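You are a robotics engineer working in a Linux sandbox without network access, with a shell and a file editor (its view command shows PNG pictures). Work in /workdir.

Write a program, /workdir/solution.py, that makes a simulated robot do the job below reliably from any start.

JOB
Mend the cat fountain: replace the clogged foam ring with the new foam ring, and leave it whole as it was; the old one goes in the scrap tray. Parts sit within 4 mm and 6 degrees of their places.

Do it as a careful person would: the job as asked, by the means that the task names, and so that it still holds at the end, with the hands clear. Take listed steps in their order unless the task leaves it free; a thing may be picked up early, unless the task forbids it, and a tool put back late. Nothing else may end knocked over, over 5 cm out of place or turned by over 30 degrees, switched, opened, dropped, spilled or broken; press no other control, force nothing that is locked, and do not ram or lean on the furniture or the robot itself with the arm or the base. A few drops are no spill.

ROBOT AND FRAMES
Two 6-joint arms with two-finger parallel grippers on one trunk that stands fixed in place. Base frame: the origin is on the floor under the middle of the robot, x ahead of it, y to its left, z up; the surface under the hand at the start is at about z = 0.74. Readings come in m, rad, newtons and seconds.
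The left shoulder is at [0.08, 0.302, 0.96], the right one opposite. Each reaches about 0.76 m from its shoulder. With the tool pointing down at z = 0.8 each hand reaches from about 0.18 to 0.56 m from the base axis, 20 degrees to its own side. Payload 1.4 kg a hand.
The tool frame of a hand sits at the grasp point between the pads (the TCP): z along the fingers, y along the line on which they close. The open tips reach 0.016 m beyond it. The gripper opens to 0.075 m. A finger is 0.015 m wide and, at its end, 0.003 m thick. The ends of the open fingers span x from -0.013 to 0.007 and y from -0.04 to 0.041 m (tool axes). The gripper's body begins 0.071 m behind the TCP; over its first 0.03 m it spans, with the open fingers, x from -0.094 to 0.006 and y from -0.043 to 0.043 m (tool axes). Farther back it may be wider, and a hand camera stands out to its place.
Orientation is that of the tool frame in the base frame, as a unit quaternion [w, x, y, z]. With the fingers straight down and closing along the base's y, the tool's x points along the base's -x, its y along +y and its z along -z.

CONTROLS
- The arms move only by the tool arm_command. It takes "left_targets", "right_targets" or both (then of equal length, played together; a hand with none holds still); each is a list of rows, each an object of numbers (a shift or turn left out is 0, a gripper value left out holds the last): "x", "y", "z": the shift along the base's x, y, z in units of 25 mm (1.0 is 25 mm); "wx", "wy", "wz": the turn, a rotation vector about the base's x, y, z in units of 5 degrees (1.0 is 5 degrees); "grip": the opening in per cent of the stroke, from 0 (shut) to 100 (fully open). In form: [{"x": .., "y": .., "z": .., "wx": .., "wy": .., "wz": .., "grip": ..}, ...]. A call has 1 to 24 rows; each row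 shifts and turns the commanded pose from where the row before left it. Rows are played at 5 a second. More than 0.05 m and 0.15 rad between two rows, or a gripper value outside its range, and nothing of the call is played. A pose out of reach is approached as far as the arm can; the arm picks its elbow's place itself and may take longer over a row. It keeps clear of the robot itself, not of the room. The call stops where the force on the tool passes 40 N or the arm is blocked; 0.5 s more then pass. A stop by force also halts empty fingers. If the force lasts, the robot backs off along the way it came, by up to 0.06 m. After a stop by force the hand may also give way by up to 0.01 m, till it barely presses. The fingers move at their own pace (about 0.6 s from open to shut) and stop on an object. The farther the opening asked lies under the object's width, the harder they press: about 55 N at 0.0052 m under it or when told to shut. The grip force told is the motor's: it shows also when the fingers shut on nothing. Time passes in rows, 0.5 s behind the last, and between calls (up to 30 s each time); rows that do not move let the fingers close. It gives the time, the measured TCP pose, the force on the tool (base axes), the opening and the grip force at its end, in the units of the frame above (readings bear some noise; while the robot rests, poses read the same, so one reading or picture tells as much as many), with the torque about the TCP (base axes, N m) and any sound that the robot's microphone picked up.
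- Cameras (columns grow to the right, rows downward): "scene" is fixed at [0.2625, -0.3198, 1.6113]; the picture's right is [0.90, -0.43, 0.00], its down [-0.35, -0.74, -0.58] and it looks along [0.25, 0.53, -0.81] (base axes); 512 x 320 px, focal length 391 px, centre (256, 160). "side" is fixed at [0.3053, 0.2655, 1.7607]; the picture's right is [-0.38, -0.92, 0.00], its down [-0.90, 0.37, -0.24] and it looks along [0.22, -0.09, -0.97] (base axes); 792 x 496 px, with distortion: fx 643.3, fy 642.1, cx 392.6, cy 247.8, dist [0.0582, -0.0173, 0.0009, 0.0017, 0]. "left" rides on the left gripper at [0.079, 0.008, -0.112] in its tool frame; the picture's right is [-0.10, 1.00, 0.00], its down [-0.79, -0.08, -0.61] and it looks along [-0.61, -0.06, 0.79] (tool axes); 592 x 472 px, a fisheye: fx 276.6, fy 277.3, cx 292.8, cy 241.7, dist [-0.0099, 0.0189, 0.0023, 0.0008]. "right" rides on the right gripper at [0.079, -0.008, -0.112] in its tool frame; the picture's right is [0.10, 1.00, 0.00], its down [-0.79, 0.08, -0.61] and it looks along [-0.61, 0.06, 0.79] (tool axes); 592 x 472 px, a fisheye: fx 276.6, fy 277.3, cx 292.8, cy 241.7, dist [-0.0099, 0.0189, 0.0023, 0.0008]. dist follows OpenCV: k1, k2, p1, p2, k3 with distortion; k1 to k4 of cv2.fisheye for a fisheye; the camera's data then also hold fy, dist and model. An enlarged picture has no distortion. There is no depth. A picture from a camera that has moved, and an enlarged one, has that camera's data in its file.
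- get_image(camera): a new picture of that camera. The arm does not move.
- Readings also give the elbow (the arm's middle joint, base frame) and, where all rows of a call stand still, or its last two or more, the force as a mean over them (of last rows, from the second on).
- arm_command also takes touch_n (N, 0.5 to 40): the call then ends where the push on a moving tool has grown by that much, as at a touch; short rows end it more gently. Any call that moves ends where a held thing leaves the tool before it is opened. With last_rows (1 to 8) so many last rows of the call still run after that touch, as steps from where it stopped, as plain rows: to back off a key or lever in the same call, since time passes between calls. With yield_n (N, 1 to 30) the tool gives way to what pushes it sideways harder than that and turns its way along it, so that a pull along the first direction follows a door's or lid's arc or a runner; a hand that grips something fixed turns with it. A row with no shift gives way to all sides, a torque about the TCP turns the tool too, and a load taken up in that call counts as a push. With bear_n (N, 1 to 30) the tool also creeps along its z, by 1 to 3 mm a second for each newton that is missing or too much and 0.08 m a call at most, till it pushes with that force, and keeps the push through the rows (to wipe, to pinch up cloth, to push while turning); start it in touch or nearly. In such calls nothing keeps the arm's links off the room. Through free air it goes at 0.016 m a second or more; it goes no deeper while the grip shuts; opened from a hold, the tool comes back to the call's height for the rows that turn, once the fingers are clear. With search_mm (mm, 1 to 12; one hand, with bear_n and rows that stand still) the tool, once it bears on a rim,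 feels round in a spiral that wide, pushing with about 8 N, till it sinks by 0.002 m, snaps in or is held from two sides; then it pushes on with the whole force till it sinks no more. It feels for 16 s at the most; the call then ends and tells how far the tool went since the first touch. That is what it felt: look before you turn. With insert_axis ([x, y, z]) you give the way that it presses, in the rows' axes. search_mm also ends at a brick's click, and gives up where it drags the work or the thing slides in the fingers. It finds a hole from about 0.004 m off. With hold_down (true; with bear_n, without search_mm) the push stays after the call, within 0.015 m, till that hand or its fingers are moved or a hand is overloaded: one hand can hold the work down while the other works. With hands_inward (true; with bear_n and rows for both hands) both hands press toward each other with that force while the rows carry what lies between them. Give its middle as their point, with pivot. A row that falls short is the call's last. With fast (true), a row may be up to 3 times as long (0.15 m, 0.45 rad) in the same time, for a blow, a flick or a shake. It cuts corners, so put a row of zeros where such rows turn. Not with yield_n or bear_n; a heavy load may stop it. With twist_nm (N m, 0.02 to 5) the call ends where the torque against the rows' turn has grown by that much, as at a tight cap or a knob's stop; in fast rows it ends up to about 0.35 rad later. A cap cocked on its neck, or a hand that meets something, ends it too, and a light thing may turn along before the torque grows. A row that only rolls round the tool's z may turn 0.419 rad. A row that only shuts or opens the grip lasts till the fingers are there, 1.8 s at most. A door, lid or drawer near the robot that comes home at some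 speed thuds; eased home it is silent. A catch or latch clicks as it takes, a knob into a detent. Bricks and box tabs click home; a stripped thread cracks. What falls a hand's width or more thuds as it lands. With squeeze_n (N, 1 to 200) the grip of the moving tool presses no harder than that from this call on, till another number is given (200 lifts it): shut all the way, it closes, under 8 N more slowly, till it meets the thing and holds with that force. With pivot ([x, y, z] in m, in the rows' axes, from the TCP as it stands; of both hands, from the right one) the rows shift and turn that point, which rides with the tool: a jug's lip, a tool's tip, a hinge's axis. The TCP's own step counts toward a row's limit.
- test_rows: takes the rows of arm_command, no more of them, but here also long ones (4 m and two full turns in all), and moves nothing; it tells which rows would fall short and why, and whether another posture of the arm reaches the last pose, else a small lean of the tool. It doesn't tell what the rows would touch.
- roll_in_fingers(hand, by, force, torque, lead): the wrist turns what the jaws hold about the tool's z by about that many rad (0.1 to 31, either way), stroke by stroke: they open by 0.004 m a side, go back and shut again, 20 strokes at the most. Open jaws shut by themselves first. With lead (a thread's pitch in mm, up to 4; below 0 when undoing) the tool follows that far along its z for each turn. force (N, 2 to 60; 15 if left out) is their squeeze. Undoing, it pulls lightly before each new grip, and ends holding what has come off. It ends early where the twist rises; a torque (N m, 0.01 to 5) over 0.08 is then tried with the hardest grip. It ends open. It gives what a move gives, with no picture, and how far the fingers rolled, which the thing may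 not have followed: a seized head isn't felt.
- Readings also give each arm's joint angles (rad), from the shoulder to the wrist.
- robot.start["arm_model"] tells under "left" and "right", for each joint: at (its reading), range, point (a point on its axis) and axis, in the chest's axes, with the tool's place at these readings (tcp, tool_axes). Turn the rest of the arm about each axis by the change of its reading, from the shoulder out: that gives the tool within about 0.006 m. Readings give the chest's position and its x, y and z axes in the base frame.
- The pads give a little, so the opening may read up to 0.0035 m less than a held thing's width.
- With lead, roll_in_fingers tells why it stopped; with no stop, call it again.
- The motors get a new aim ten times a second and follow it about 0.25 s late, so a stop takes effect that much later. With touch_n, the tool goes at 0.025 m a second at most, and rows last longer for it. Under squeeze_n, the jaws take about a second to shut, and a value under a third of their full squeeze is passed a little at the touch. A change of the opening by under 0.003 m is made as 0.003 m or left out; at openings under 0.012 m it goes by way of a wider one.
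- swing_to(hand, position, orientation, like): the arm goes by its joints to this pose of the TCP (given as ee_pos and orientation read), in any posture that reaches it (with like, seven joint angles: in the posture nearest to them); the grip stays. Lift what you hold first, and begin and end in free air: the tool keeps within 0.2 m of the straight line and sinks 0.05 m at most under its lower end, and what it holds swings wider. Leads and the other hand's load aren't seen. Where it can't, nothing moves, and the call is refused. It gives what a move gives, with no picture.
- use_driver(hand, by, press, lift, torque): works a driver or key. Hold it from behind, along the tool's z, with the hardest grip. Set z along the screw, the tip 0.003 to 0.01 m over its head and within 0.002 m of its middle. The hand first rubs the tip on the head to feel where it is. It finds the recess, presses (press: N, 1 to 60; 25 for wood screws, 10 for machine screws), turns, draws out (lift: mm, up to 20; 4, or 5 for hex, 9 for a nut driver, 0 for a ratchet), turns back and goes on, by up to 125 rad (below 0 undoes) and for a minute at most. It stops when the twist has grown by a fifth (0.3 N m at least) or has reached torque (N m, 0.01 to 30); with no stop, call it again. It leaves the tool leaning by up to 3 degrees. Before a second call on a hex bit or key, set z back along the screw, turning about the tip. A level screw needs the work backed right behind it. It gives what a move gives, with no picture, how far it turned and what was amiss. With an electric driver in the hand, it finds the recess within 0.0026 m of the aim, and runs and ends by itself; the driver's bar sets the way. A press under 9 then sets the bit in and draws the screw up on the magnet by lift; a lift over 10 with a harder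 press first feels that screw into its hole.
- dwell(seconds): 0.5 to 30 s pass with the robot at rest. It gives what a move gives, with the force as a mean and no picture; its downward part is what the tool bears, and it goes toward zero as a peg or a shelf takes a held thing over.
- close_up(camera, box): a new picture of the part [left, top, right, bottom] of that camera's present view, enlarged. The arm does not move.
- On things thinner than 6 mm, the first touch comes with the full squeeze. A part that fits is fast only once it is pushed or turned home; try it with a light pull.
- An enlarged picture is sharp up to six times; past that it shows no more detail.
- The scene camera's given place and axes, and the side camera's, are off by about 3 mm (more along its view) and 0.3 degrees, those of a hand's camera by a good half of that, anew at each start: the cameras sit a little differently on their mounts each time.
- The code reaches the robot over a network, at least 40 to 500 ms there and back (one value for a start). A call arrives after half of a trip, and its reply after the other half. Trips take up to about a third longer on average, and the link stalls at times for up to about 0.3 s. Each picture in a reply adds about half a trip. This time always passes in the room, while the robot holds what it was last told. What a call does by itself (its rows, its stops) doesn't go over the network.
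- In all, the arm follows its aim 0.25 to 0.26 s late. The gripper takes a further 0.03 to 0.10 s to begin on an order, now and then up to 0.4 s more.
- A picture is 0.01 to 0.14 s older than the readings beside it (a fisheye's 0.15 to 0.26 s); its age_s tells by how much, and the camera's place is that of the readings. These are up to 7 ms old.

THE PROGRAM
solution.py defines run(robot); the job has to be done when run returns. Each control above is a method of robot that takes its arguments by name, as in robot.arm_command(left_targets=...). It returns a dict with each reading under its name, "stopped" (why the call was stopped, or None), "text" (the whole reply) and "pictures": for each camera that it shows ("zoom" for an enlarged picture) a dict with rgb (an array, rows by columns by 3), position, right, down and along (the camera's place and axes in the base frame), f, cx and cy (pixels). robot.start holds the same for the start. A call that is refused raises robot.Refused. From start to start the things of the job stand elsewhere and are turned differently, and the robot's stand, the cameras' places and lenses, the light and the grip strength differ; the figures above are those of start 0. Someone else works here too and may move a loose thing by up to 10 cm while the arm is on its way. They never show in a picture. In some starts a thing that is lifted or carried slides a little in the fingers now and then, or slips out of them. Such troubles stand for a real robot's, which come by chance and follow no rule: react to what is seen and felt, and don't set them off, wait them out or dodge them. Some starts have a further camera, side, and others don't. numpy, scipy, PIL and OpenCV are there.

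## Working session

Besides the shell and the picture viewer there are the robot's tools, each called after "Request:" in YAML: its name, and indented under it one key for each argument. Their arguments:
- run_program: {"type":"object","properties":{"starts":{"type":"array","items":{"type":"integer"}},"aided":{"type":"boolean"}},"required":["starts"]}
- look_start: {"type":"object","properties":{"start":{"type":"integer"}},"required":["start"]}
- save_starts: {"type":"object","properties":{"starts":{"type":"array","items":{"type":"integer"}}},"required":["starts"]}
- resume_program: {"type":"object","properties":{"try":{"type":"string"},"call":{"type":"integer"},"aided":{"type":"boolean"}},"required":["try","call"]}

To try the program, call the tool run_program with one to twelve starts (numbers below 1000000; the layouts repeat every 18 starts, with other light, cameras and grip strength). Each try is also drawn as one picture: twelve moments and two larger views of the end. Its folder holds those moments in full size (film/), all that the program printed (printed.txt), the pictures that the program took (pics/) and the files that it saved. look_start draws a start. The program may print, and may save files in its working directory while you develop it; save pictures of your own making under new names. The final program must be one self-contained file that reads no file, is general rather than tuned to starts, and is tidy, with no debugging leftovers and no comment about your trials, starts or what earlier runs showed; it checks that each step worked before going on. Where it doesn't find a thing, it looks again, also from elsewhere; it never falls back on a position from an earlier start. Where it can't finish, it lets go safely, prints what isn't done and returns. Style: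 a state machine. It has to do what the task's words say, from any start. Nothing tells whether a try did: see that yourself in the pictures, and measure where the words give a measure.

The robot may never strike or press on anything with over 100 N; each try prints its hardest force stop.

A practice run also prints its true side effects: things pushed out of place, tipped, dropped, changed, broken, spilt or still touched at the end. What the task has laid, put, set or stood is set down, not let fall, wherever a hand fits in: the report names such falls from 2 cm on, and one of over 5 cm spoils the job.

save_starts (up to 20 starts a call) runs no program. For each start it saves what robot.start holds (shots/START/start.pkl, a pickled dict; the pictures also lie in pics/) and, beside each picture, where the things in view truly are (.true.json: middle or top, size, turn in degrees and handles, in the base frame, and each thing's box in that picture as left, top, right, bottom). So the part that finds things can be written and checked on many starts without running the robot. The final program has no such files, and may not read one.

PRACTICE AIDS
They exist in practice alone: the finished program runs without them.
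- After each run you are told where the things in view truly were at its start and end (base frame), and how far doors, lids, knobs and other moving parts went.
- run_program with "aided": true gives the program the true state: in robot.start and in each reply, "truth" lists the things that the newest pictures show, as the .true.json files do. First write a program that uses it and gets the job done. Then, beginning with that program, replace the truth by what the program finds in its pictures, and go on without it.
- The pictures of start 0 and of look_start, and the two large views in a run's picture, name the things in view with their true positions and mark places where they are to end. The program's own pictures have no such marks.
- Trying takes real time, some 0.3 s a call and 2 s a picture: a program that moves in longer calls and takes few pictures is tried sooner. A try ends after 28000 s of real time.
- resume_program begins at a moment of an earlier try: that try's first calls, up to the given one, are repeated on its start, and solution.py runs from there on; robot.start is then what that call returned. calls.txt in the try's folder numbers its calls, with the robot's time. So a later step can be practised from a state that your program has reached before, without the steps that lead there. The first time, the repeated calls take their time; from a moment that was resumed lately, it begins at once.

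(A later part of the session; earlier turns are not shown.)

```bash
cd /workdir && cat src/f_scene.py
```

```text
# ---------------------------------------------------------------- what is where

BENCH_HEIGHT = 0.74
SURE_FIT, CLEAR_FIT, FAINT_FIT = 0.52, 0.42, 0.3


@dataclass
class Hold:
    arm: Arm
    part: Part
    grip: np.ndarray  # the part's pose in the tool frame
    rough: bool  # that pose is not measured, so the part can only be set down and looked for

    @property
    def pose(self):
        return self.arm.pose @ self.grip

    def tool_for(self, pose):
        return pose @ inverse(self.grip)


def slack_for(reach):
    return reach * np.array([1, 1, 0.4, 2])


def hull(shape, pose):
    return carry(pose, np.vstack([circle(shape.radius, z, 12) for z in (0, shape.height)]))


class Scene:
    """What is known about the things of the job, and the ways to see them."""

    def __init__(self, arms):
        things = (FOUNTAIN, TRAY, OLD_RING, *MENDED)
        self.calibration = Calibration(arms, things, BENCH_HEIGHT)
        self.stack = list(AS_FOUND)  # the parts in the bowl, bottom first
        self.standing = []  # the things that stand on the bench
        self.lying = {}  # the poses of the parts that have toppled or lie on something
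        self.missing = [FOUNTAIN, TRAY, NEW_RING]
        self.scrapped = False
        self.yaw = dict.fromkeys(things, 0.0)
        self.hold = self.map = None

    @property
    def bench(self):
        return self.calibration.bench

    def place(self, thing):
        if thing in self.stack:
            return self.calibration.place(FOUNTAIN) + thing.seat * UP
        return self.calibration.place(thing)

    def pose(self, thing):
        return self.lying[thing] if thing in self.lying else upright(self.place(thing), self.yaw[thing])

    def shape(self, thing):
        if thing is FOUNTAIN:
            return stack((BOWL, 0), *((part.shape, part.seat) for part in self.stack))
        return thing.shape

    def cylinders(self, but=()):
        """The things on the bench, as (centre, radius, height)."""
        found = []
        for thing in self.standing:
            shape = self.shape(thing)
            steps = ([(TOP.shape.radius, TOP.seat + 0.01), (DAISY.shape.radius, shape.height + 0.003)] if thing is FOUNTAIN
                     else [(outer, top) for _, outer, _, top in shape.solids] or [(shape.radius, shape.height)])
            found += [(self.place(thing), radius, height) for radius, height in steps if thing not in but]
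        return found + [(carry(pose, part.shape.middle), part.shape.radius, part.shape.heights(pose)[1] - self.bench)
                        for part, pose in self.lying.items() if part not in but]

    def near(self, place, radius):
        """The standing things that come within radius of a place."""
        return [thing for thing in self.standing if norm((self.place(thing) - place)[:2]) < thing.shape.radius + radius]

    def due(self, part, order=MENDED):
        """Whether a part is the next one for the fountain."""
        return (*self.stack, part) == order[:len(self.stack) + 1]

    def wanted(self, part):
        """Whether a part may go to its end now."""
        return part is OLD_RING or self.due(part)

    def remove(self, thing):
        for things in (self.stack, self.standing, self.missing):
            if thing in things:
                things.remove(thing)
        self.lying.pop(thing, None)

    def put(self, thing, things):
        self.remove(thing)
        things.append(thing)

    def end_hold(self, spread):
        """Note that the held part has left the fingers; it counts as missing until it is seen."""
        hold, self.hold = self.hold, None
        self.yaw[hold.part] = yaw_of(hold.pose)
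        self.calibration.set_place(hold.part, hold.pose[:3, 3], spread)
        self.put(hold.part, self.missing)

    def view_of(self, shot, thing):
        """A shot's view, with the other things as screens."""
        view = shot.view
        if self.hold and self.hold.part is not thing:
            view.screens.append(shape_screen(self.hold.part.shape, self.hold.pose, -0.002))
        if thing in self.stack:
            others = stack((BOWL, 0), *((part.shape, part.seat) for part in self.stack if part is not thing))
            view.screens.append(shape_screen(others, self.pose(FOUNTAIN), 3e-4))
        elif thing is not FOUNTAIN and FOUNTAIN in self.standing:
            view.screens.append(shape_screen(self.shape(FOUNTAIN), self.pose(FOUNTAIN)))
        return view

    def measure(self, shot, thing, reach, least):
        """Fit a thing on the bench in a shot and learn from it. Gives its place as seen from there, or None."""
        fit = locate(self.view_of(shot, thing), self.shape(thing), self.pose(thing), reach, slack_for(reach))
        if fit.score < least:
            return None
        for spread in (None, 0.03):
            if spread:
                self.calibration.set_place(thing, fit.pose[:3, 3], spread)
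            accepted, pose = self.calibration.update(shot, thing, fit)
            if accepted:
                self.note_yaw(thing, pose)
                return pose[:3, 3]
        return None

    def note_yaw(self, thing, pose):
        if thing.shape.rim:
            self.yaw[thing] += wrap(yaw_of(pose) - self.yaw[thing], thing.symmetry)

    def observe(self, arm, thing):
        """Look at a thing on the bench, ever more widely. Gives its place as seen from the hand."""
        for reach, least in ((0.012, CLEAR_FIT), (0.04, CLEAR_FIT), (0.04, FAINT_FIT)):
            if least == CLEAR_FIT:
                shot = arm.close_up(hull(self.shape(thing), self.pose(thing)), reach)
            place = self.measure(shot, thing, reach, least)
            if place is not None:
                return place
        raise Missing(thing)

    def sight(self, arm, part):
        """Look at a part wherever it is. Gives its pose as seen from the hand."""
        if part in self.stack:
            return upright(self.observe(arm, FOUNTAIN) + part.seat * UP, self.yaw[part])
        if part in self.standing:
            return upright(self.observe(arm, part), self.yaw[part])
        last = self.lying[part]
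        shot = arm.close_up(hull(part.shape, last), 0.015)
        fit = locate(self.view_of(shot, part), part.shape, last, 0.015, np.array([0.01, 0.01, 0.006, 0.15]))
        if fit.score < FAINT_FIT:
            raise Missing(part)
        spin = yaw_of(inverse(last) @ fit.pose)
        self.lying[part] = fit.pose @ frame(turn((wrap(spin, part.symmetry) - spin) * UP))
        return self.lying[part]

    def seated(self, arm, part):
        """Whether a part of the stack is seen to sit in its place."""
        shot = arm.close_up(hull(self.shape(FOUNTAIN), self.pose(FOUNTAIN)), 0.012)
        fountain = self.measure(shot, FOUNTAIN, 0.012, FAINT_FIT)
        if fountain is None:
            return False
        seat = upright(fountain + part.seat * UP, self.yaw[part])
        fit = locate(self.view_of(shot, part), part.shape, seat, 0.006, np.array([0.005, 0.005, 0.004, 0.05]))
        if fit.score < FAINT_FIT:
            return False
        self.note_yaw(part, fit.pose)
        return norm((fit.pose - seat)[:3, 3]) < 0.004 and tilt_of(fit.pose) < 0.08

    def in_tray(self, arm, expected):
        """Whether the clogged ring is seen on the tray's floor."""
        shot = arm.close_up(hull(TRAY.shape, self.pose(TRAY)), 0.012)
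        self.measure(shot, TRAY, 0.012, FAINT_FIT)
        fit = locate(shot.view, RING_SHAPE, upright(expected[:3, 3]), 0.025, np.array([0.02, 0.02, 0.004, 0.05]))
        return fit.score > FAINT_FIT and self.within_tray(fit.pose)

    def look_in_hand(self):
        """Measure how the held part sits in the fingers."""
        hold = self.hold
        if hold.rough:
            return
        if abs(hold.arm.opening - hold.part.width) > 0.008:
            raise Missing(hold.part)
        for reach, least in ((0.01, CLEAR_FIT), (0.02, FAINT_FIT)):
            shot = hold.arm.close_up(hull(hold.part.shape, hold.pose), reach + 0.002)
            closing = hold.grip[1, :3]
            dent = max(1 - (shot.opening + 0.001) / (2 * hold.part.shape.radius), 0) * hold.part.soft
            oval = frame(np.eye(3) - dent * np.outer(closing, closing))
            fit = locate(shot.view, hold.part.shape, hold.pose @ oval, reach, reach * np.array([0.5, 0.5, 0.5, 10]))
            grip = inverse(hold.arm.pose) @ fit.pose @ np.linalg.inv(oval)
            if fit.score > least and norm(carry(grip, hold.part.hold * UP) - hold.part.pads) < 0.015:
                hold.grip = grip
                return
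        raise Missing(hold.part)

    def find(self, thing, shots, fixed):
        """Search wide pictures for a thing that stands on the bench."""
        shape = self.shape(thing)
        views = [shot.view for shot in shots] + fixed
        height = TOP.seat if thing is FOUNTAIN else shape.height / 2
        for place, fits in sightings(views, shape, thing.colour, self.bench, height):
            if self.near(place, 0) or self.map and cell_value(self.map.gap, place) == 0:
                continue
            surest = max(fits, key=lambda number: (number >= len(shots), fits[number].score))
            self.calibration.set_place(thing, fits[surest].pose[:3, 3], 0.01 if surest >= len(shots) else 0.04)
            self.note_yaw(thing, fits[surest].pose)
            for shot in shots:
                self.measure(shot, thing, 0.04, FAINT_FIT)
            self.put(thing, self.standing)
            return True
        return False

    def likely_places(self, part, views):
        """Where to look for a lost part, as (place, reach, depth): at new patches of its colour and on things."""
        shape, last, match = part.shape, self.place(part), 0
        for view in map(copy, views):
            view.screens = view.screens + [shape_screen(self.shape(thing), self.pose(thing), -0.006)
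                                           for thing in self.standing]
            match += patch_map(view, part.colour, shape.radius, self.bench, shape.height / 2) / len(views)
        match *= (self.map.room > 0.015) / (1 + (lengths(CELLS - last[:2]) / 0.3) ** 2)
        for centre, radius, _ in self.cylinders():
            match[disc(centre, radius)] = 0
        places = [(place, 0.03, 0.015)
                  for place in peaks_of(np.float32(match), shape.radius, self.bench, max(0.04, 0.4 * match.max()))]
        for bed in sorted(self.near(last, 0.12), key=lambda thing: norm(self.place(thing) - last)):
            found = self.place(bed) + bed.shape.middle, bed.shape.radius, bed.shape.height / 2
            places.insert(0 if bed in self.near(last, 0) else len(places), found)
        return places

    def view_for(self, arm, part, place, reach):
        """A close view of a place where a lost part may lie; a ring's plain outline needs its colour to go by."""
        shot = arm.close_up(place + circle(reach + part.shape.radius, part.shape.height / 2, 12), 0.005)
        if FOUNTAIN in self.near(place, reach):
            self.measure(shot, FOUNTAIN, 0.012, CLEAR_FIT)
        view = self.view_of(shot, part)
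        wood = wood_tone(arm.shoot().view, self.bench) if part.shape is RING_SHAPE else None
        return view if wood is None else coloured_only(view, part.colour, wood)

    def hunt(self, view, part, place, reach, depth):
        """Credible fits of a part that may lie any way round near a place."""
        spacing = np.radians(15)
        propped = np.arange(spacing, max(*part.rests, 1.1), spacing) if self.near(place, part.shape.radius) else ()
        guesses = [part.shape.resting(rotation, place) for rotation in tilts((*part.rests, *propped), spacing)]
        return [fit for fit in hunt(view, part.shape, guesses, reach, depth)
                if fit.score > 0.22 and fit.points > 45 and self.borne(part, fit.pose)]

    def borne(self, part, pose):
        """Whether a part can lie in this pose: on the bare bench, or on or against a thing of the job."""
        middle, gap = carry(pose, part.shape.middle), part.shape.heights(pose)[0] - self.bench
        beds = self.near(middle, part.shape.radius)
        steady = beds or min(abs(tilt_of(pose) - tilt) for tilt in part.rests) < 0.22
        return (steady and -0.012 < gap < max((self.shape(bed).height for bed in beds), default=0) + 0.012
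                and cell_value(self.map.room, middle) > 0)

    def found_at(self, part, pose):
        """Note where a lost part has turned up."""
        if part.shape is RING_SHAPE and pose[:3, 2] @ [0.3, 0, 1] < 0:
            pose = pose @ RING_OVER
        place, level = pose[:3, 3], tilt_of(pose) < 0.12
        under = self.near(carry(pose, part.shape.middle), 0)
        self.calibration.set_place(part, place, 0.01)
        self.yaw[part] += wrap(yaw_of(pose) - self.yaw[part], part.symmetry) * bool(part.shape.rim)
        self.remove(part)
        if (level and norm(place - self.place(FOUNTAIN) - part.seat * UP) < 0.006
                and (self.due(part) or self.due(part, AS_FOUND))):
            self.stack.append(part)
        elif part is OLD_RING and self.within_tray(pose):
            self.scrapped = True
        elif level and not under and abs(place[2] - self.bench) < 0.012:
            self.standing.append(part)
        else:
            self.lying[part] = pose

    def within_tray(self, pose):
        """Whether a ring in this pose lies on the tray's floor."""
        middle = carry(inverse(self.pose(TRAY)) @ pose, RING_SHAPE.middle)
        return (np.all(abs(middle[:2]) < TRAY_SIZE / 2 - RING_SHAPE.radius + 0.003)
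                and RING_SHAPE.heights(pose)[0] < self.bench + TRAY_FLOOR + 0.008)
```

```bash
cd /workdir && cat src/g_plan.py; cat dev/probe.py dev/drop.py dev/build.sh
```

```text
# ---------------------------------------------------------------- planning

LEANS = np.radians([20, 12, 28, 35, 42, 49])
SWINGS = np.radians([0, 15, -15, 30, -30, 50, -50, 70, -70, 90, -90])
LEAST_LEAN = np.radians(-25)
MOST_ASKEW = np.radians(92)  # a part that is let go with more tilt falls on its head
HOVER = 0.04  # of the TCP over a thing's top
SPARE, LEAST_SPARE = 0.02, 0.002  # the reach that is kept in hand
TRUNK = ((0.155, 0.845), (0.11, 1.0))  # the robot's own steps: how far ahead they end, and their heights
TRUNK_SIDE = 0.45
MARGINS = (0.008, 0.002)  # the gap that the hand keeps to other things, and the least that will do


def grasp_of(part, heading, lean):
    """The tool's pose in a part's own frame, for gripping it."""
    axes = attitude(heading, lean)
    return frame(axes, part.hold * UP - axes @ part.pads)


@cache
def all_grasps(part):
    leans = np.arange(-180, 180, 10) if part.small else np.arange(-20, 41, 10)
    return np.array([grasp_of(part, heading, lean)
                     for heading in np.radians(np.arange(0, 360, 10)) for lean in np.radians(leans)])


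def stretched(tool):
    return np.pi - tilt_of(tool) > max(LEANS) - 0.05


def askew(grasp):
    """The tilt that a part keeps if it is gripped like this and turned upright as far as the hand can."""
    return lean_of(grasp) - np.clip(lean_of(grasp), LEAST_LEAN, max(LEANS) + 0.02)


def rise_at(part, base):
    """How far a part is lifted to come free of what it stands in or on."""
    return TUBE_TOP + 0.02 - part.seat if base is FOUNTAIN else 0.05


@dataclass
class Route:
    """How a part is gripped and where it is put: in the fountain, in the tray or (base None) on the bench."""
    arm: Arm
    grasp: np.ndarray
    goal: np.ndarray
    base: Thing = None
    rough: bool = False  # the part is gripped anyhow, only to bring it to a handier place


class Planner:
    """Chooses hand poses, paths and parking spots that are within reach and clear of everything."""

    def __init__(self, scene, left, right):
        self.scene, self.left, self.right = scene, left, right
        self.margin = MARGINS[0]
        self.bad_spots = []  # no part is parked on these: (centre, radius, height)

    def clearance(self, tool, but=(), load=None):
        """The gap (m) that the hand, and the part it carries, leave to the robot and the things."""
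        scene = self.scene
        centres, radii = carry(tool, HAND_BALLS[:, :3]), HAND_BALLS[:, 3]
        if load:
            rim = carry(tool @ load.grip, circle(load.part.shape.radius, 0, 12))
            centres, radii = np.vstack([centres, rim, rim.mean(0)]), np.r_[radii, np.zeros(13)]
        things = [(lengths((centres - c)[:, :2]) - r, h) for c, r, h in scene.cylinders(but)]
        if scene.map:
            things.append((cell_value(scene.map.gap, centres), UNKNOWN_HEIGHT))
        things += [(np.maximum(centres[:, 0] - front, abs(centres[:, 1]) - TRUNK_SIDE), top - scene.bench)
                   for front, top in TRUNK]
        asides, heights = map(np.array, zip(*things))
        return (np.hypot(asides.clip(0), (centres[:, 2] - scene.bench - heights[:, None]).clip(0)) - radii).min()

    def path(self, start, goal):
        """Waypoints that lead to the goal over everything in the way."""
        for level in min(start[2, 3], goal[2, 3]) + np.arange(0, 0.2, 0.015):
            first, last = (shifted(pose, max(level - pose[2, 3], 0) * UP) for pose in (start, goal))
            shift, spin = difference(first, last)
            between = (frame(turn(t * spin) @ first[:3, :3], first[:3, 3] + t * shift) for t in np.linspace(0, 1, 20))
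            if all(self.clearance(pose, load=self.scene.hold) > 0.025 for pose in between):
                break
        return first, last, goal

    def nearest_arm(self, place):
        return min((self.left, self.right), key=lambda arm: norm(place - arm.shoulder))

    def workable(self, arm, tool, but, rise):
        """Whether the hand has room at a pose and can come down to it from rise (m) above."""
        spare = LEAST_SPARE if stretched(tool) and arm is self.nearest_arm(tool[:3, 3]) else SPARE
        lowest = (carry(tool, HAND_BALLS[:, :3])[:, 2] - HAND_BALLS[:, 3])[HAND_BALLS[:, 3] > 0.018].min()
        return (lowest > self.scene.bench + 0.004 and self.clearance(tool, but) > self.margin
                and arm.reaches(tool, spare) and arm.reaches(shifted(tool, rise * UP), spare * 0.6))

    def placing(self, arm, part, grasp, place, base=None, but=()):
        """A pose in which a part that is gripped like this can stand at a place, or None."""
        for heading in arm.heading_to(place) + SWINGS:
            rotation = turn(heading * UP) @ turn([0, askew(grasp), 0]) @ turn(-heading_of(grasp) * UP)
            pose = part.shape.resting(rotation, place)
            if self.workable(arm, pose @ grasp, (part, base, *but), rise_at(part, base)):
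                return pose
        return None

    def ending(self, arm, part, grasp, but=()):
        """A route that takes a part straight to its end, or None."""
        if abs(askew(grasp)) > 0.1 or part is not OLD_RING and arm is not self.left:
            return None
        if part is OLD_RING:
            base, place = TRAY, self.tray_spot(arm, stretched(grasp))
        else:
            base, place = FOUNTAIN, self.scene.place(FOUNTAIN) + part.seat * UP
        goal = self.placing(arm, part, grasp, place, base, but)
        return None if goal is None else Route(arm, grasp, goal, base)

    def tray_spot(self, arm, far):
        """Where the ring is to stand in the tray: in the middle, or at the near side if the tray is far."""
        tray = self.scene.pose(TRAY)
        way = tray[:3, :3].T @ ahead(arm.heading_to(tray[:3, 3]))
        short = np.min((TRAY_SIZE / 2 - RING_SHAPE.radius - 0.011) / (abs(way[:2]) + 1e-6))
        return carry(tray, TRAY_FLOOR * UP - far * short * way)

    def grasps(self, part):
        """Ways to grip a part where it is, as (arm, grasp); the hubs' flats lie between the daisy's petals."""
        pose, base = self.scene.pose(part), FOUNTAIN if part in self.scene.stack else None
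        for lean in LEANS:
            for arm in (self.left,) if base else (self.left, self.right):
                radial = arm.heading_to(pose[:3, 3]) - self.scene.yaw[part]
                flats = sorted(wrap(EIGHTH / 2 - radial, EIGHTH) + EIGHTH * np.arange(-1, 2), key=abs)
                for swing in (*flats[:2] * (part.shape is not RING_SHAPE), *SWINGS):
                    grasp = grasp_of(part, radial + swing, lean)
                    if self.workable(arm, pose @ grasp, (part, base), rise_at(part, base)):
                        yield arm, grasp
                        break

    def rescues(self, part):
        """Ways to grip a lying part, as (arm, grasp); a ring counts as lying whichever way up offers some."""
        lying = self.scene.lying
        if part.shape is RING_SHAPE and not any(self.cross_grasps(part, lying[part])):
            lying[part] = lying[part] @ RING_OVER
        return islice(self.cross_grasps(part, lying[part]), 8)

    def cross_grasps(self, part, pose):
        """Ways to grip a part across a level diameter and to turn it well towards upright; the best first."""
        grasps = all_grasps(part)
        tools, rest = pose @ grasps, abs(askew(grasps))
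        slant = abs(tools[:, 2, 1])
        fair = (slant < 0.2) & (tools[:, 2, 2] < -0.64) & (rest < np.clip(tilt_of(pose) - 0.6, 0.01, MOST_ASKEW))
        cost = 5 * rest + 3 * slant + abs(lean_of(grasps) - 0.35) + abs(lean_of(tools) - 0.35) / 2
        return ((arm, grasp) for grasp in grasps[fair][cost[fair].argsort()] for arm in (self.left, self.right)
                if self.gets_at(arm, pose @ grasp, part, pose))

    def gets_at(self, arm, tool, part, pose):
        """Whether the hand can get to a part that lies in a pose, on the bench or on, against or in something."""
        beds = self.scene.near(carry(pose, part.shape.middle), part.shape.radius)
        return arm.spans(tool) and self.fits_in(tool) and self.workable(arm, tool, (part, *beds), 0.05)

    def fits_in(self, tool):
        """Whether the hand is clear of the fountain's walls, also inside the bowl."""
        body = HAND_BALLS[HAND_BALLS[:, 2] < -0.07]
        points = carry(tool, np.vstack([FINGER_CORNERS, body[:, :3]])) - self.scene.place(FOUNTAIN)
        off, radii = lengths(points[:, :2]), np.r_[np.full(len(FINGER_CORNERS), self.margin / 2), body[:, 3]]
        return all(np.all(np.hypot(np.maximum(off - outer, inner - off).clip(0), (points[:, 2] - top).clip(0)) > radii)
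                   for inner, outer, _, top in self.scene.shape(FOUNTAIN).solids)

    def fetching(self, part):
        """A rough route that brings a small lying part to where a proper grip can get at it."""
        pose = self.scene.lying[part]
        aim = min(carry(pose, [part.shape.middle, part.hold * UP]), key=lambda point: point[2])
        choices = ((arm, attitude(arm.heading_to(aim) + swing, lean))
                   for lean in (*LEANS, 0) for arm in (self.left, self.right) for swing in SWINGS)
        tools = ((arm, frame(axes, aim - axes @ part.pads)) for arm, axes in choices)
        for arm, tool in islice(((arm, tool) for arm, tool in tools if self.gets_at(arm, tool, part, pose)), 3):
            grasp = inverse(pose) @ tool
            for place in islice(self.spots(arm, part, [], 0.06), 12):
                for swing in arm.heading_to(place) - heading_of(tool) + SWINGS:
                    goal = part.shape.resting(turn(swing * UP) @ pose[:3, :3], place)
                    if self.workable(arm, goal @ grasp, [part], 0.05) and self.can_be_righted(part, goal):
                        return Route(arm, grasp, goal, rough=True)
        raise Trouble(f'no way was found to fetch the {part.name}')

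    def can_be_righted(self, part, pose):
        """Whether a part that is let go in a pose comes to stand, or lies so that it can be taken further."""
        rest = part.toppled(pose)
        sides = [rest, rest @ RING_OVER] if part.shape is RING_SHAPE else [rest]
        return any(tilt_of(side) < 0.1 or any(self.cross_grasps(part, side)) for side in sides)

    def viewpoints(self, place, swing):
        """Up to two arms and poses for a close look at a place: from in front, and from aside."""
        for swings, nearest in (((0,), 0), ((swing, -swing, swing / 2, -swing / 2), 0.04)):
            choices = ((arm, arm.heading_to(place) + each, back) for back in np.arange(nearest, 0.3, 0.04)
                       for arm in (self.left, self.right) for each in swings)
            for arm, heading, back in choices:
                pose = frame(attitude(heading, 0.2 + 2 * back), place + 0.13 * UP - back * ahead(heading))
                if self.clearance(pose) > 0.02 and arm.reaches(pose, LEAST_SPARE):
                    yield arm, pose
                    break

    def route(self, part, park, grasps):
        """A route with one of these grasps: to the part's end, or to a spot if it must wait or can't get there."""
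        tried = []
        for arm, grasp in grasps:
            tried.append((arm, grasp))
            route = self.parking(arm, part, grasp) if park else self.ending(arm, part, grasp)
            if route:
                return route
        on_bench = part in self.scene.standing or part in self.scene.lying
        for anywhere in [False] * (not park) + [True] * (not on_bench):
            for arm, grasp in tried:
                route = self.parking(arm, part, grasp, anywhere)
                if route:
                    return route
        raise Trouble(f'no way was found to move the {part.name}')

    def next_move(self, part):
        """The part to take, and its route: this part if the hand has room there, or else one that is in the way."""
        scene, middle = self.scene, carry(self.scene.pose(part), part.shape.middle)
        beds = scene.near(middle, part.shape.radius) if part in scene.lying else ()
        others = [other for other in scene.near(middle, 0.085) if isinstance(other, Part) and other not in (part, *beds)]
        others.sort(key=lambda other: norm(scene.place(other) - middle) - other.shape.radius)
        for self.margin in MARGINS:
            with suppress(Trouble):
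                grasps = self.rescues(part) if part in scene.lying else self.grasps(part)
                return part, self.route(part, not scene.wanted(part), grasps)
            if part in scene.lying and part.small:
                with suppress(Trouble):
                    return part, self.fetching(part)
            self.bad_spots.append((middle, 0.08, 0))
            for other in others:
                with suppress(Trouble):
                    return other, self.route(other, other is not OLD_RING, self.grasps(other))
        raise Trouble(f'no way was found to move the {part.name}')

    def spots(self, arm, part, taken, elbow_room):
        """Free places to put a part, the handiest first; elbow_room (m) is how much more room is worth having."""
        scene = self.scene
        room = scene.map.room - 0.01
        for centre, radius, _ in scene.cylinders([part]) + taken + self.bad_spots:
            room = np.minimum(room, lengths(CELLS - centre[:2]) - radius - 0.015)
        spare = room - max(part.shape.radius, 0.04)
        goal = scene.place(TRAY if part is OLD_RING else FOUNTAIN)
        next_arm = self.nearest_arm(goal) if part is OLD_RING else self.left
        reach = np.max([lengths(CELLS - each.shoulder[:2]) for each in (arm, next_arm)], axis=0)
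        awkward = 2 * abs(reach - 0.32) if part.small else abs(reach - 0.42)
        cost = lengths(CELLS - goal[:2]) + awkward - 4 * spare.clip(None, elbow_room)
        cost[(spare < 0) | (reach > 0.62)] = np.inf
        for _ in range(40):
            cell = np.unravel_index(cost.argmin(), cost.shape)
            if np.isinf(cost[cell]):
                return
            yield np.r_[CELLS[cell], scene.bench]
            cost[disc(CELLS[cell], 0.03)] = np.inf

    def parking(self, arm, part, grasp, anywhere=False):
        """A route to a spot, by choice one from which the part can go on to its end; room is left for larger parts."""
        gone = MENDED if part is OLD_RING else ()

        @cache
        def can_end(hand, each, lean):
            return bool(self.ending(hand, each, grasp_of(each, 0, lean), gone))

        def goes_on(each, goal):
            return self.can_be_righted(each, goal) and any(
                self.placing(hand, each, grasp_of(each, 0, lean), goal[:3, 3], but=gone) is not None
                for lean in LEANS for hand in (self.left, self.right) if can_end(hand, each, lean))

        taken = []
        for each in (*(other for other in (TOP, FILTER) if other in self.scene.stack and other is not part), part):
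            spots = self.spots(arm, each, taken, 0.06 if askew(grasp) else 0.025)
            goal = next((goal for goal in (self.placing(arm, each, grasp, spot) for spot in spots)
                         if goal is not None and (anywhere or goes_on(each, goal))), None)
            if goal is None:
                return None
            taken.append((goal[:3, 3], max(each.shape.radius, 0.04), each.shape.height))
        return Route(arm, grasp, goal)

    def fitting_yaw(self, hold, home):
        """The yaw to give a held part in the fountain: the one it had, or one that looks the same."""
        arm, part = hold.arm, hold.part
        place = self.scene.place(FOUNTAIN) + part.seat * UP
        radial = yaw_of(hold.pose) + wrap(arm.heading_to(place) - heading_of(arm.pose))
        home = radial if home is None else radial + wrap(home - radial)
        alike = sorted(home + part.symmetry * np.arange(-18, 19), key=lambda yaw: abs(yaw - radial))
        for yaw in ([home] if abs(home - radial) < 1 else []) + alike[:9]:
            if self.workable(arm, hold.tool_for(upright(place, yaw)), [FOUNTAIN], rise_at(part, FOUNTAIN)):
                return yaw
        raise Trouble(f'the {part.name} cannot be brought over the fountain')

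    def pressing_lean(self):
        """The least lean at which the hand reaches the daisy's top."""
        top = self.scene.place(FOUNTAIN) + 0.15 * UP
        heading = self.left.heading_to(top)
        return next((lean for lean in sorted(LEANS) if self.left.reaches(frame(attitude(heading, lean), top), SPARE)),
                    max(LEANS))

    def prying_axes(self):
        """The hand's heading and axes for spreading its fingers between the top and the daisy."""
        place = self.scene.place(FOUNTAIN)
        for heading in self.left.heading_to(place) + np.radians([0, 20, -20, 40, -40, 60, -60, 80, -80]):
            for roll in (1, -1):
                axes = attitude(heading, np.radians(66)) @ turn(roll * np.pi / 2 * UP)
                poses = [frame(axes, place - back * ahead(heading) + up * UP) for back, up in ((0.04, 0.09), (0.1, 0.115))]
                if all(self.workable(self.left, pose, [FOUNTAIN], 0.04) for pose in poses):
                    return heading, axes
        raise Trouble('the hand finds no room beside the daisy')
# ---- probe (development only)
import pickle, time, traceback
np.set_printoptions(precision=4,suppress=True,linewidth=200)
LOG=[]; _J=[]; _N=[0]
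def _note(*a):
    line=' '.join(str(x) for x in a); LOG.append(dict(kind='note',text=line,n=_N[0])); return line
_call=Link.call
def _logged(self,name,**kw):
    try: r=_call(self,name,**kw)
    except Exception as e:
        print(_note('REFUSED',name,repr(e)[:200])); raise
    _N[0]+=1
    e=dict(kind='call',n=_N[0],name=name,args=kw,r={k:v for k,v in r.items() if k!='pictures'})
    if _J: e['pose']={a.side:a.pose for a in (_J[0].left,_J[0].right)}
    pics=r.get('pictures') or {}
    e['pics']={k:dict(p,rgb=cv2.imencode('.png',np.ascontiguousarray(p['rgb']))[1]) for k,p in pics.items()}
    LOG.append(e)
    heard=[l for l in r['text'].splitlines() if l.startswith('heard')]
    if r['stopped'] or heard: _note('  #%d'%_N[0],r['stopped'] or '',*heard)
    return r
Link.call=_logged
_locate=locate
def locate(view,shape,expected,reach,slack):
    fit=_locate(view,shape,expected,reach,slack)
    LOG.append(dict(kind='fit',n=_N[0],lens=view.lens,cam=view.pose,shape=dict(radius=shape.radius,circles=shape.circles,walls=shape.walls,solids=shape.solids),expected=expected,reach=reach,slack=slack,pose=fit.pose,score=fit.score,points=fit.points,px=outline(view,shape,fit.pose)[1] if fit.points else np.zeros((0,2))))
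    return fit
_hunt=hunt
def hunt(view,shape,guesses,reach,depth):
    global locate
    keep=locate; locate=_locate
    try: fits=_hunt(view,shape,guesses,reach,depth)
    finally: locate=keep
    fit=fits[0] if fits else Fit(guesses[0])
    LOG.append(dict(kind='fit',hunt=(guesses,depth),n=_N[0],lens=view.lens,cam=view.pose,shape=dict(radius=shape.radius),expected=guesses[0],reach=reach,pose=fit.pose,score=fit.score,points=fit.points,px=outline(view,shape,fit.pose)[1] if fit.points else np.zeros((0,2))))
    _note('  hunt #%d %.2f n%d at'%(_N[0],fit.score,fit.points),carry(fit.pose,shape.middle).round(3),'tilt %.0f'%np.degrees(tilt_of(fit.pose)),[round(float(f.score),2) for f in fits[1:4]])
    return fits
_found=Scene.found_at
def _found_at(self,part,pose):
    _found(self,part,pose); _note('  FOUND #%d'%_N[0],part.name,carry(pose,part.shape.middle).round(3),'tilt %.0f'%np.degrees(tilt_of(pose)),'lying' if part in self.lying else 'stack' if part in self.stack else '', 'conf',[round(float(x),2) for x in sorted(_C)[::-1][:5]]); _C.clear()
Scene.found_at=_found_at
_confirmed=confirmed; _C=[]
def confirmed(views,shape,pose):
    global locate
    keep=locate; locate=_locate
    try: fit=_confirmed(views,shape,pose)
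    finally: locate=keep
    _C.append(fit.score); return fit
def _wrap_state(name):
    f=getattr(Job,name)
    def g(self):
        sc=self.scene; part=sc.hold.part if sc.hold else self.next_part()
        t=time.process_time(); n=_N[0]; _note('STATE',name,getattr(part,'name',''))
        try: return f(self)
        except Trouble as e:
            t_=_note('#%d'%_N[0],name,getattr(part,'name',''),'TROUBLE',str(e).replace('stopped in row','')[:60])
            if len(self.troubles)<8 and "inject" not in t_ and name!="recover": print(t_)
            raise
        except Exception:
            t_=_note('CRASH',traceback.format_exc()[-700:])
            if len(self.troubles)<3 or not any(not isinstance(x,Trouble) for x in self.troubles): print(t_)
            raise
        finally:
            r=self.route
            _note('%s %s #%d-%d t%.0f cpu%.1f'%(name,getattr(part,'name',''),n,_N[0],self.link.readings['clock'],time.process_time()-t),
                  '%s l%.0f %s'%(r.arm.side,np.degrees(lean_of(r.grasp)),r.goal[:2,3]) if name=='take' and r else '')
    setattr(Job,name,g)
for _s in State:
    if _s is not State.DONE: _wrap_state(_s.value)
def run(robot):
    try:
        job=Job(robot); _J.append(job); job.run()
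    except Exception: print(traceback.format_exc()[-900:])
    finally:
        if _J:
            sc=job.scene; LOG.append(dict(kind='end',n=_N[0],state=sc.calibration.state,map=None if not sc.map else (sc.map.room,sc.map.gap),yaw={k.name:v for k,v in sc.yaw.items()}))
        LOG.append(dict(kind='start',n=0,start={k:v for k,v in robot.start.items()}))
        pickle.dump(LOG,open('log.pkl','wb'))
# ---- fault injection (development only): lets go of the held part on its way
MISHAPS=30
DROPS={'daisy':1,'top':1,'filter':1,'clogged ring':1,'new ring':1}
_rng=np.random.default_rng(int(time.time()*1e3)%2**31); _travel=Job.travel
def _dropping(self,arm,goal):
    hold=self.scene.hold
    if hold and DROPS.get(hold.part.name,0)>0 and not self.scene.missing and abs(askew(self.route.grasp))<.01 and (_rng.random()<.5 or self.route.base):
        DROPS[hold.part.name]-=1; self.busy=arm
        poses=[arm.read_pose,*map(arm.to_read,self.planner.path(arm.pose,goal))]
        rows=[r for a,b in zip(poses,poses[1:]) for r in rows_between(a,b,.03)]
        k=int(_rng.integers(1,min(len(rows),22)+1)); P=poses[0]
        for s,w in rows[:k]: P=shifted(P,s)
        rows=[dict(zip(('x','y','z','wx','wy','wz'),map(float,np.r_[s/.025,np.degrees(w)/5]))) for s,w in (rows+[(np.zeros(3),np.zeros(3))])[:k+2]]
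        rows[k-1]['grip']=float(min(100,(arm.opening+.012)/.075*100))
        self.link.call('arm_command',**{arm.side+'_targets':rows}); arm.grip(0)
        _note('DROP #%d'%_N[0],hold.part.name,(P[:3,3]-self.scene.place(FOUNTAIN)).round(3))
        raise Trouble('injected drop')
    _travel(self,arm,goal)
Job.travel=_dropping
#!/bin/bash
cd /workdir
python3 - "$@" <<'P'
import sys,glob
s='\n\n\n'.join(open(f).read().strip('\n') for f in sorted(glob.glob('src/[a-z]_*.py')))+'\n'
open('dev/clean.py','w').write(s)
for extra in sys.argv[1:]: s+='\n'+open(f'dev/{extra}.py').read()
compile(s,'solution.py','exec'); open('solution.py','w').write(s); print(len(s.splitlines()),'lines')
P
```

```bash
cd /workdir && cat dev/lib.py; cat dev/edit.py; ls -la runs/033_start137 runs/033_start136 runs/033_start141; df -h /workdir /tmp
```

```text
import sys,pickle,glob
sys.path.insert(0,'/workdir/dev')
exec(open('/workdir/dev/clean.py').read())
np.set_printoptions(precision=4,suppress=True,linewidth=200)
def grid(ims,n=3,out='/workdir/pics/a.png',k=1):
    h=max(i.shape[0] for i in ims); w=max(i.shape[1] for i in ims)
    ims=[cv2.copyMakeBorder(i,0,h-i.shape[0],0,w-i.shape[1],0) for i in ims]
    while len(ims)%n: ims.append(0*ims[0])
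    im=np.vstack([np.hstack(ims[i:i+n]) for i in range(0,len(ims),n)])
    cv2.imwrite(out,cv2.resize(im,None,fx=k,fy=k,interpolation=cv2.INTER_AREA))
def rundir(r):
    r=str(r); return glob.glob(f'/workdir/runs/{int(r.split(":")[0]):03d}_start{r.split(":")[1] if ":" in r else "*"}')[0]
def log(r): return pickle.load(open(rundir(r)+'/log.pkl','rb'))
def pic(e):
    p=next(iter(e['pics'].values())); return dict(p,rgb=cv2.imdecode(p['rgb'],1))
def pics(L): return {e['n']:e for e in L if e['kind']=='call' and e['pics']}
def annotated(L,n,dots=True):
    p=pic(pics(L)[n]); im=np.ascontiguousarray(p['rgb'][:,:,::-1]); txt='#%d'%n
    for f in L:
        if f['kind']=='fit' and f['n']>=n and np.allclose(f['lens']['position'],p['position']) and f['lens']['cx']==p['cx'] and f['n']<n+30 and (f['n']==n or 'model' in p or n<20):
            txt+=' %.2f'%f['score']
            if dots and f['score']>.2:
                for u in f['px']: cv2.circle(im,tuple(np.round(u*8).astype(int)),6,(0,0,255),-1,cv2.LINE_AA,3)
    cv2.putText(im,txt,(4,18),0,.6,(255,0,0),2); return im
def trace(L,a,b,side='left'):
    for e in L:
        if not a<=e['n']<=b: continue
        if e['kind']=='call' and f'{side}_ft_force' in e['r']:
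            r=e['r']; rows=e['args'].get(f'{side}_targets',[]); d=25*np.array([[w.get(k,0) for k in 'xyz'] for w in rows]).sum(0) if rows else np.zeros(3)
            print(e['n'],'cmd',d.round(1),'at',(1e3*(e['pose'][side][:3,3]-[0,0,.74])).round(1),'F',r[f'{side}_ft_force'],'o',r[f'{side}_opening'],r[f'{side}_gripper_force'],*['grip %.0f'%w['grip'] for w in rows if 'grip' in w],r['stopped'] or '')
        if e['kind']=='fit': print(e['n'],'  fit r%.3f'%e['shape'].get('radius') or max(s[1] for s in e['shape']['solids']),round(e['score'],2),e['points'],(1e3*(e['pose'][:3,3]-[0,0,.74])).round(1),'tilt',np.degrees(e['pose'][:2,2]).round(1),'moved',(1e3*(e['pose']-e['expected'])[:3,3]).round(1))
        if e['kind']=='note': print(e['n'],e['text'])
def pieces(v,shape,pose,spacing=3):
    out=[]
    for j,c in enumerate(shape.circles): out.append((j,outline(v,Shape((c,),(),shape.solids),pose,spacing)))
    for j,w in enumerate(shape.walls):
        try: out.append((100+j,outline(v,Shape((),(w,),shape.solids),pose,spacing)))
        except ValueError: pass
    out=[(j,o) for j,o in out if len(o[0])]
    return np.concatenate([[j]*len(o[0]) for j,o in out]),*[np.vstack([o[k] for j,o in out]) for k in range(3)]
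def bundle(build,par,free,views,poses,widths=(4,3,2,2)):
    for Wd in widths:
        N=len(views); K=len(free); M=build(par); rows=[]
        for i,v in enumerate(views):
            P=poses[i]; I,W,uv,n=pieces(v,M,P); d,q=v.nearest_edges(uv,n,Wd); c=P[:3,3]
            J=np.zeros((len(W),K+5*N)); S=lambda D:((v.project(W+1e-5*D)-uv)*n).sum(1)/1e-5
            J[:,K+5*i:K+5*i+5]=np.stack([S(m) for m in (*np.eye(3),np.cross([1,0,0],W-c),np.cross([0,1,0],W-c))],1)
            rad=unit(carry(inverse(P),W)*[1,1,0])@P[:3,:3].T
            for k,name in enumerate(free):
                p2=dict(par); p2[name]+=1e-5; M2=build(p2); D=np.zeros_like(W)
                for j,(a,b) in enumerate(zip(M.circles,M2.circles)): D[I==j]=(b[0]-a[0])*rad[I==j]+(b[1]-a[1])*P[:3,2]
                for j,(a,b) in enumerate(zip(M.walls,M2.walls)): D[I==100+j]=(b[0]-a[0])*rad[I==100+j]
                J[:,k]=S(D/1e-5)
            rows.append((J,d,q,I))
        J=np.vstack([r[0] for r in rows]); d,q,I=(np.concatenate([r[k] for r in rows]) for k in (1,2,3)); x=np.zeros(J.shape[1])
        for c in (Wd/2,Wd/3,Wd/4):
            w=q**2/(1+((d-J@x)/c)**2)**2
            x=np.linalg.solve(J.T@(w[:,None]*J)+np.diag([.003**-2]*K+([.02**-2]*3+[.1**-2]*2)*N),J.T@(w*d))
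        for k,name in enumerate(free): par[name]+=x[k]
        for i in range(N):
            y=x[K+5*i:K+5*i+5]; poses[i]=shifted(about(poses[i][:3,3],turn([y[3],y[4],0]))@poses[i],y[:3])
    print({k:round(float(par[k]),4) for k in par})
    print(' '.join('%d:q%.2f/%.2f'%(j,np.mean(q[I==j]*(abs(d[I==j])<1.2)),np.median(d[I==j])) for j in np.unique(I)))
def bundle2(build,par,free,views,poses,widths=(4,3,2,2)):
    for Wd in widths:
        N=len(views); K=len(free); M=build(par); rows=[]
        for i,v in enumerate(views):
            P=poses[i]; W,uv,n=outline(v,M,P,3); d,q=v.nearest_edges(uv,n,Wd); c=P[:3,3]
            J=np.zeros((len(W),K+6*N)); S=lambda D:((v.project(W+1e-5*D)-uv)*n).sum(1)/1e-5
            J[:,K+6*i:K+6*i+6]=np.stack([S(m) for m in (*np.eye(3),*(np.cross(a,W-c) for a in np.eye(3)))],1)
            for k,name in enumerate(free):
                p2=dict(par); p2[name]+=1e-9; J[:,k]=S((outline(v,build(p2),P,3)[0]-W)/1e-9)
            rows.append((J,d,q))
        J=np.vstack([r[0] for r in rows]); d,q=(np.concatenate([r[k] for r in rows]) for k in (1,2)); x=np.zeros(J.shape[1])
        for c in (Wd/2,Wd/3,Wd/4):
            w=q**2/(1+((d-J@x)/c)**2)**2
            x=np.linalg.solve(J.T@(w[:,None]*J)+np.diag([.002**-2]*K+([.02**-2]*3+[.1**-2]*3)*N),J.T@(w*d))
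        for k,name in enumerate(free): par[name]+=x[k]
        for i in range(N):
            y=x[K+6*i:K+6*i+6]; poses[i]=shifted(about(poses[i][:3,3],turn(y[3:]))@poses[i],y[:3])
    print({k:round(float(par[k]),4) for k in par},[round(float(np.mean(r[2]*np.exp(-.5*r[1]**2))),2) for r in rows])

def views_of(L,ns):
    out=[];poses=[]
    for n in ns:
        f=[f for f in L if f['kind']=='fit' and f['n']==n][-1]; v=View(pic(pics(L)[n])); v.pose=f['cam']; out.append(v); poses.append(f['pose'].copy())
    return out,poses
def truths(L,*names):
    last={}
    for n,e in pics(L).items():
        for t in e['r'].get('truth') or []:
            if any(k in t['name'] for k in names) and 'centre' in t:
                v=(tuple(t['centre']),t['yaw'],t['tilt'])
                if last.get(t['name'])!=v: print(n,t['name'],*v)
                last[t['name']]=v
class _R: pass
def rebuild(L):
    r=_R(); r.start=L[-1]['start']; j=Job(r); end=[e for e in L if e['kind']=='end'][0]; sc=j.scene
    sc.calibration.state[:len(end['state'])]=end['state']; j.left.errors=end['state'][:9]; j.right.errors=end['state'][9:18]
    sc.yaw={k:end.get('yaw',{}).get(k.name,0.) for k in sc.yaw}; sc.missing=[]; sc.standing=[FOUNTAIN,TRAY,NEW_RING]; sc.map=BenchMap.__new__(BenchMap); sc.map.room,sc.map.gap=end['map']
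    for e in L:
        if e['kind']=='call': j.link.readings.update(e['r'])
    return j
def notes(L,a=0,b=1e9):
    for e in L:
        if e['kind']=='note' and a<=e['n']<=b and not e['text'].startswith('STATE'): print(e['text'][:150])
class Replay:
    """feeds a log's calls back in order (only valid while the program asks the same)"""
    class Refused(Exception): pass
    def __init__(s,L): s.start=L[-1]['start']; s.calls=[e for e in L if e['kind']=='call']; s.i=0
    def __getattr__(s,name):
        def f(**kw):
            while True:
                e=s.calls[s.i]; s.i+=1
                if e['name']==name and e['args'].get('camera')==kw.get('camera'): break
            return dict(e['r'],pictures={k:dict(p,rgb=cv2.imdecode(p['rgb'],1)) for k,p in e['pics'].items()})
        return f
def story(L,a=0,b=1e9,*names,hunts=False):
    """notes without repeats, with the truth of the part at each find"""
    P=pics(L); last=''; key={'daisy':'daisy','top':'fountain top','filter':'filter','clogged':'clogged','new':'new foam'}
    for e in L:
        if e['kind']!='note' or not a<=e['n']<=b: continue
        t=e['text']; extra=''
        if t.startswith(('STATE','recover','search','fit ','park ','loosen','scrap ','press ')) or 'inject' in t or ('hunt' in t and not hunts) or t==last or ' recover ' in t and 'not found' in t: continue
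        last=t
        if 'FOUND' in t or 'hunt' in t:
            k=[key[t.split()[2]]] if 'FOUND' in t else names
            extra=[(x['centre'],x['tilt']) for x in P[e['n']]['r'].get('truth') or [] if any(n in x['name'] for n in k) and 'centre' in x]
        print(t[:130],extra)
def brief(L,a=0,b=1e9,cap=2):
    """story with each kind of line at most cap times in a row of the same part"""
    import io,contextlib,re,collections
    f=io.StringIO()
    with contextlib.redirect_stdout(f): story(L,a,b)
    C=collections.Counter()
    for l in f.getvalue().splitlines():
        if 'heard: thud' in l: continue
        k=re.sub(r'[-\d.\[\], ()]+','',l)[:50]; C[k]+=1
        if C[k]<=cap: print(re.sub(r' t\d+ cpu[\d.]+|conf \[([\d.]+)[^\]]*\]',lambda m:m[1] or '',l)[:140])
    print({k:v for k,v in C.items() if v>cap})
def sub(p,*pairs):
    p='/workdir/'+p; s=open(p).read()
    for a,b in pairs:
        assert s.count(a)==1,(p,a,s.count(a)); s=s.replace(a,b)
    open(p,'w').write(s)
def between(p,a,b,new):
    p='/workdir/'+p; s=open(p).read(); i=s.index(a); j=s.index(b,i) if b else len(s)
    open(p,'w').write(s[:i]+new+s[j:])
runs/033_start136:
total 1816
drwxr-xr-x  2 agent agent    4096 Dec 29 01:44 .
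drwxr-xr-x 91 agent agent    4096 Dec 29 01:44 ..
-rw-r--r--  1 agent agent   13506 Jan  1  1970 calls.txt
-rw-r--r--  1 agent agent 1727569 Jan  1  1970 film.png
-rw-r--r--  1 agent agent     238 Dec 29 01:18 printed.txt
-rw-r--r--  1 agent agent  101795 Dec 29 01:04 solution.py

runs/033_start137:
total 1848
drwxr-xr-x  2 agent agent    4096 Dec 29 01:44 .
drwxr-xr-x 91 agent agent    4096 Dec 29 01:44 ..
-rw-r--r--  1 agent agent   15042 Jan  1  1970 calls.txt
-rw-r--r--  1 agent agent 1759637 Jan  1  1970 film.png
-rw-r--r--  1 agent agent     402 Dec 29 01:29 printed.txt
-rw-r--r--  1 agent agent  101795 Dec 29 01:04 solution.py

runs/033_start141:
total 1808
drwxr-xr-x  2 agent agent    4096 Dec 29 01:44 .
drwxr-xr-x 91 agent agent    4096 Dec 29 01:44 ..
-rw-r--r--  1 agent agent   13299 Jan  1  1970 calls.txt
-rw-r--r--  1 agent agent 1719436 Jan  1  1970 film.png
-rw-r--r--  1 agent agent     297 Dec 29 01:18 printed.txt
-rw-r--r--  1 agent agent  101795 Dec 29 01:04 solution.py
Filesystem      Size  Used Avail Use% Mounted on
/dev/vda        252G  2.4G   79G   3% /
/dev/vda        252G  2.4G   79G   3% /
```

View /workdir/runs/033_start137/film.png

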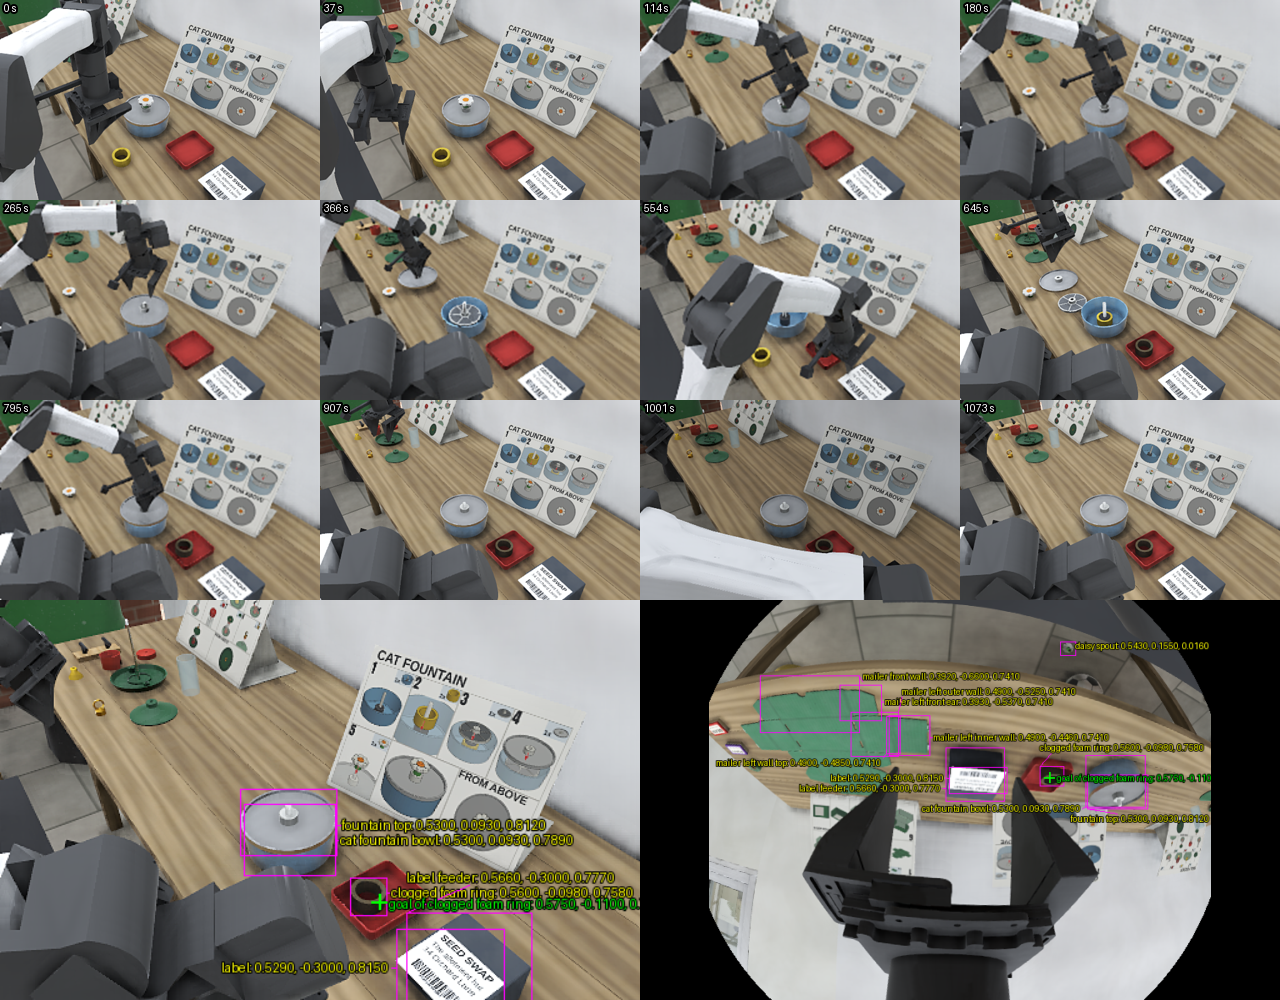

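```bash
cd /workdir && cat runs/033_start137/printed.txt; sed -n 85,112p runs/033_start137/calls.txt; echo ...; sed -n 280,330p runs/033_start137/calls.txt; wc -l runs/033_start137/calls.txt
```

```text
#102 take top TROUBLE the fingers have lost their hold
#134 take top TROUBLE no way was found to move the top
#149 take top TROUBLE no way was found to move the top
#164 take top TROUBLE no way was found to move the top
#303 scrap clogged ring TROUBLE  1 (left hand): the held thing left the tool; the commanded 
Given up, because the daisy is not found. Not done: fit the daisy, press the daisy home.
85 147.9 s arm_command
86 152.2 s arm_command
87 152.5 s close_up
88 154.4 s arm_command
89 155.4 s arm_command
90 155.8 s close_up
91 157.3 s arm_command
92 158.4 s arm_command
93 159.4 s arm_command
94 160.5 s arm_command
95 161.5 s arm_command
96 162.5 s arm_command
97 164.7 s arm_command
98 165.7 s arm_command
99 166.8 s arm_command
100 167.8 s arm_command
101 168.8 s arm_command
102 169.9 s arm_command
103 170.6 s arm_command
104 171.7 s arm_command
105 172.8 s arm_command
106 173.8 s arm_command
107 175.0 s arm_command
108 176.1 s arm_command
109 177.1 s arm_command
110 178.1 s arm_command
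111 179.6 s arm_command
112 180.6 s arm_command
...
280 450.4 s arm_command
281 451.4 s arm_command
282 454.2 s arm_command
283 455.2 s arm_command
284 456.2 s arm_command
285 457.3 s arm_command
286 458.4 s arm_command
287 459.5 s arm_command
288 460.5 s arm_command
289 461.6 s arm_command
290 462.6 s arm_command
291 463.7 s arm_command
292 464.7 s arm_command
293 465.8 s arm_command
294 466.8 s arm_command
295 467.9 s arm_command
296 468.2 s close_up
297 471.8 s arm_command
298 472.1 s close_up
299 472.8 s close_up
300 474.3 s arm_command
301 475.3 s arm_command
302 476.7 s arm_command
303 477.9 s arm_command
304 479.0 s arm_command
305 480.0 s arm_command
306 481.0 s arm_command
307 482.0 s arm_command
308 483.1 s arm_command
309 484.1 s arm_command
310 485.1 s arm_command
311 486.7 s arm_command
312 487.1 s get_image
313 487.6 s get_image
314 491.2 s arm_command
315 491.6 s get_image
316 492.1 s get_image
317 492.6 s get_image
318 495.4 s arm_command
319 495.7 s get_image
320 496.2 s get_image
321 496.7 s get_image
322 500.9 s arm_command
323 505.0 s arm_command
324 505.3 s close_up
325 505.8 s get_image
326 510.9 s arm_command
327 511.2 s close_up
328 511.8 s get_image
329 518.6 s arm_command
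330 518.9 s close_up
654 runs/033_start137/calls.txt
```

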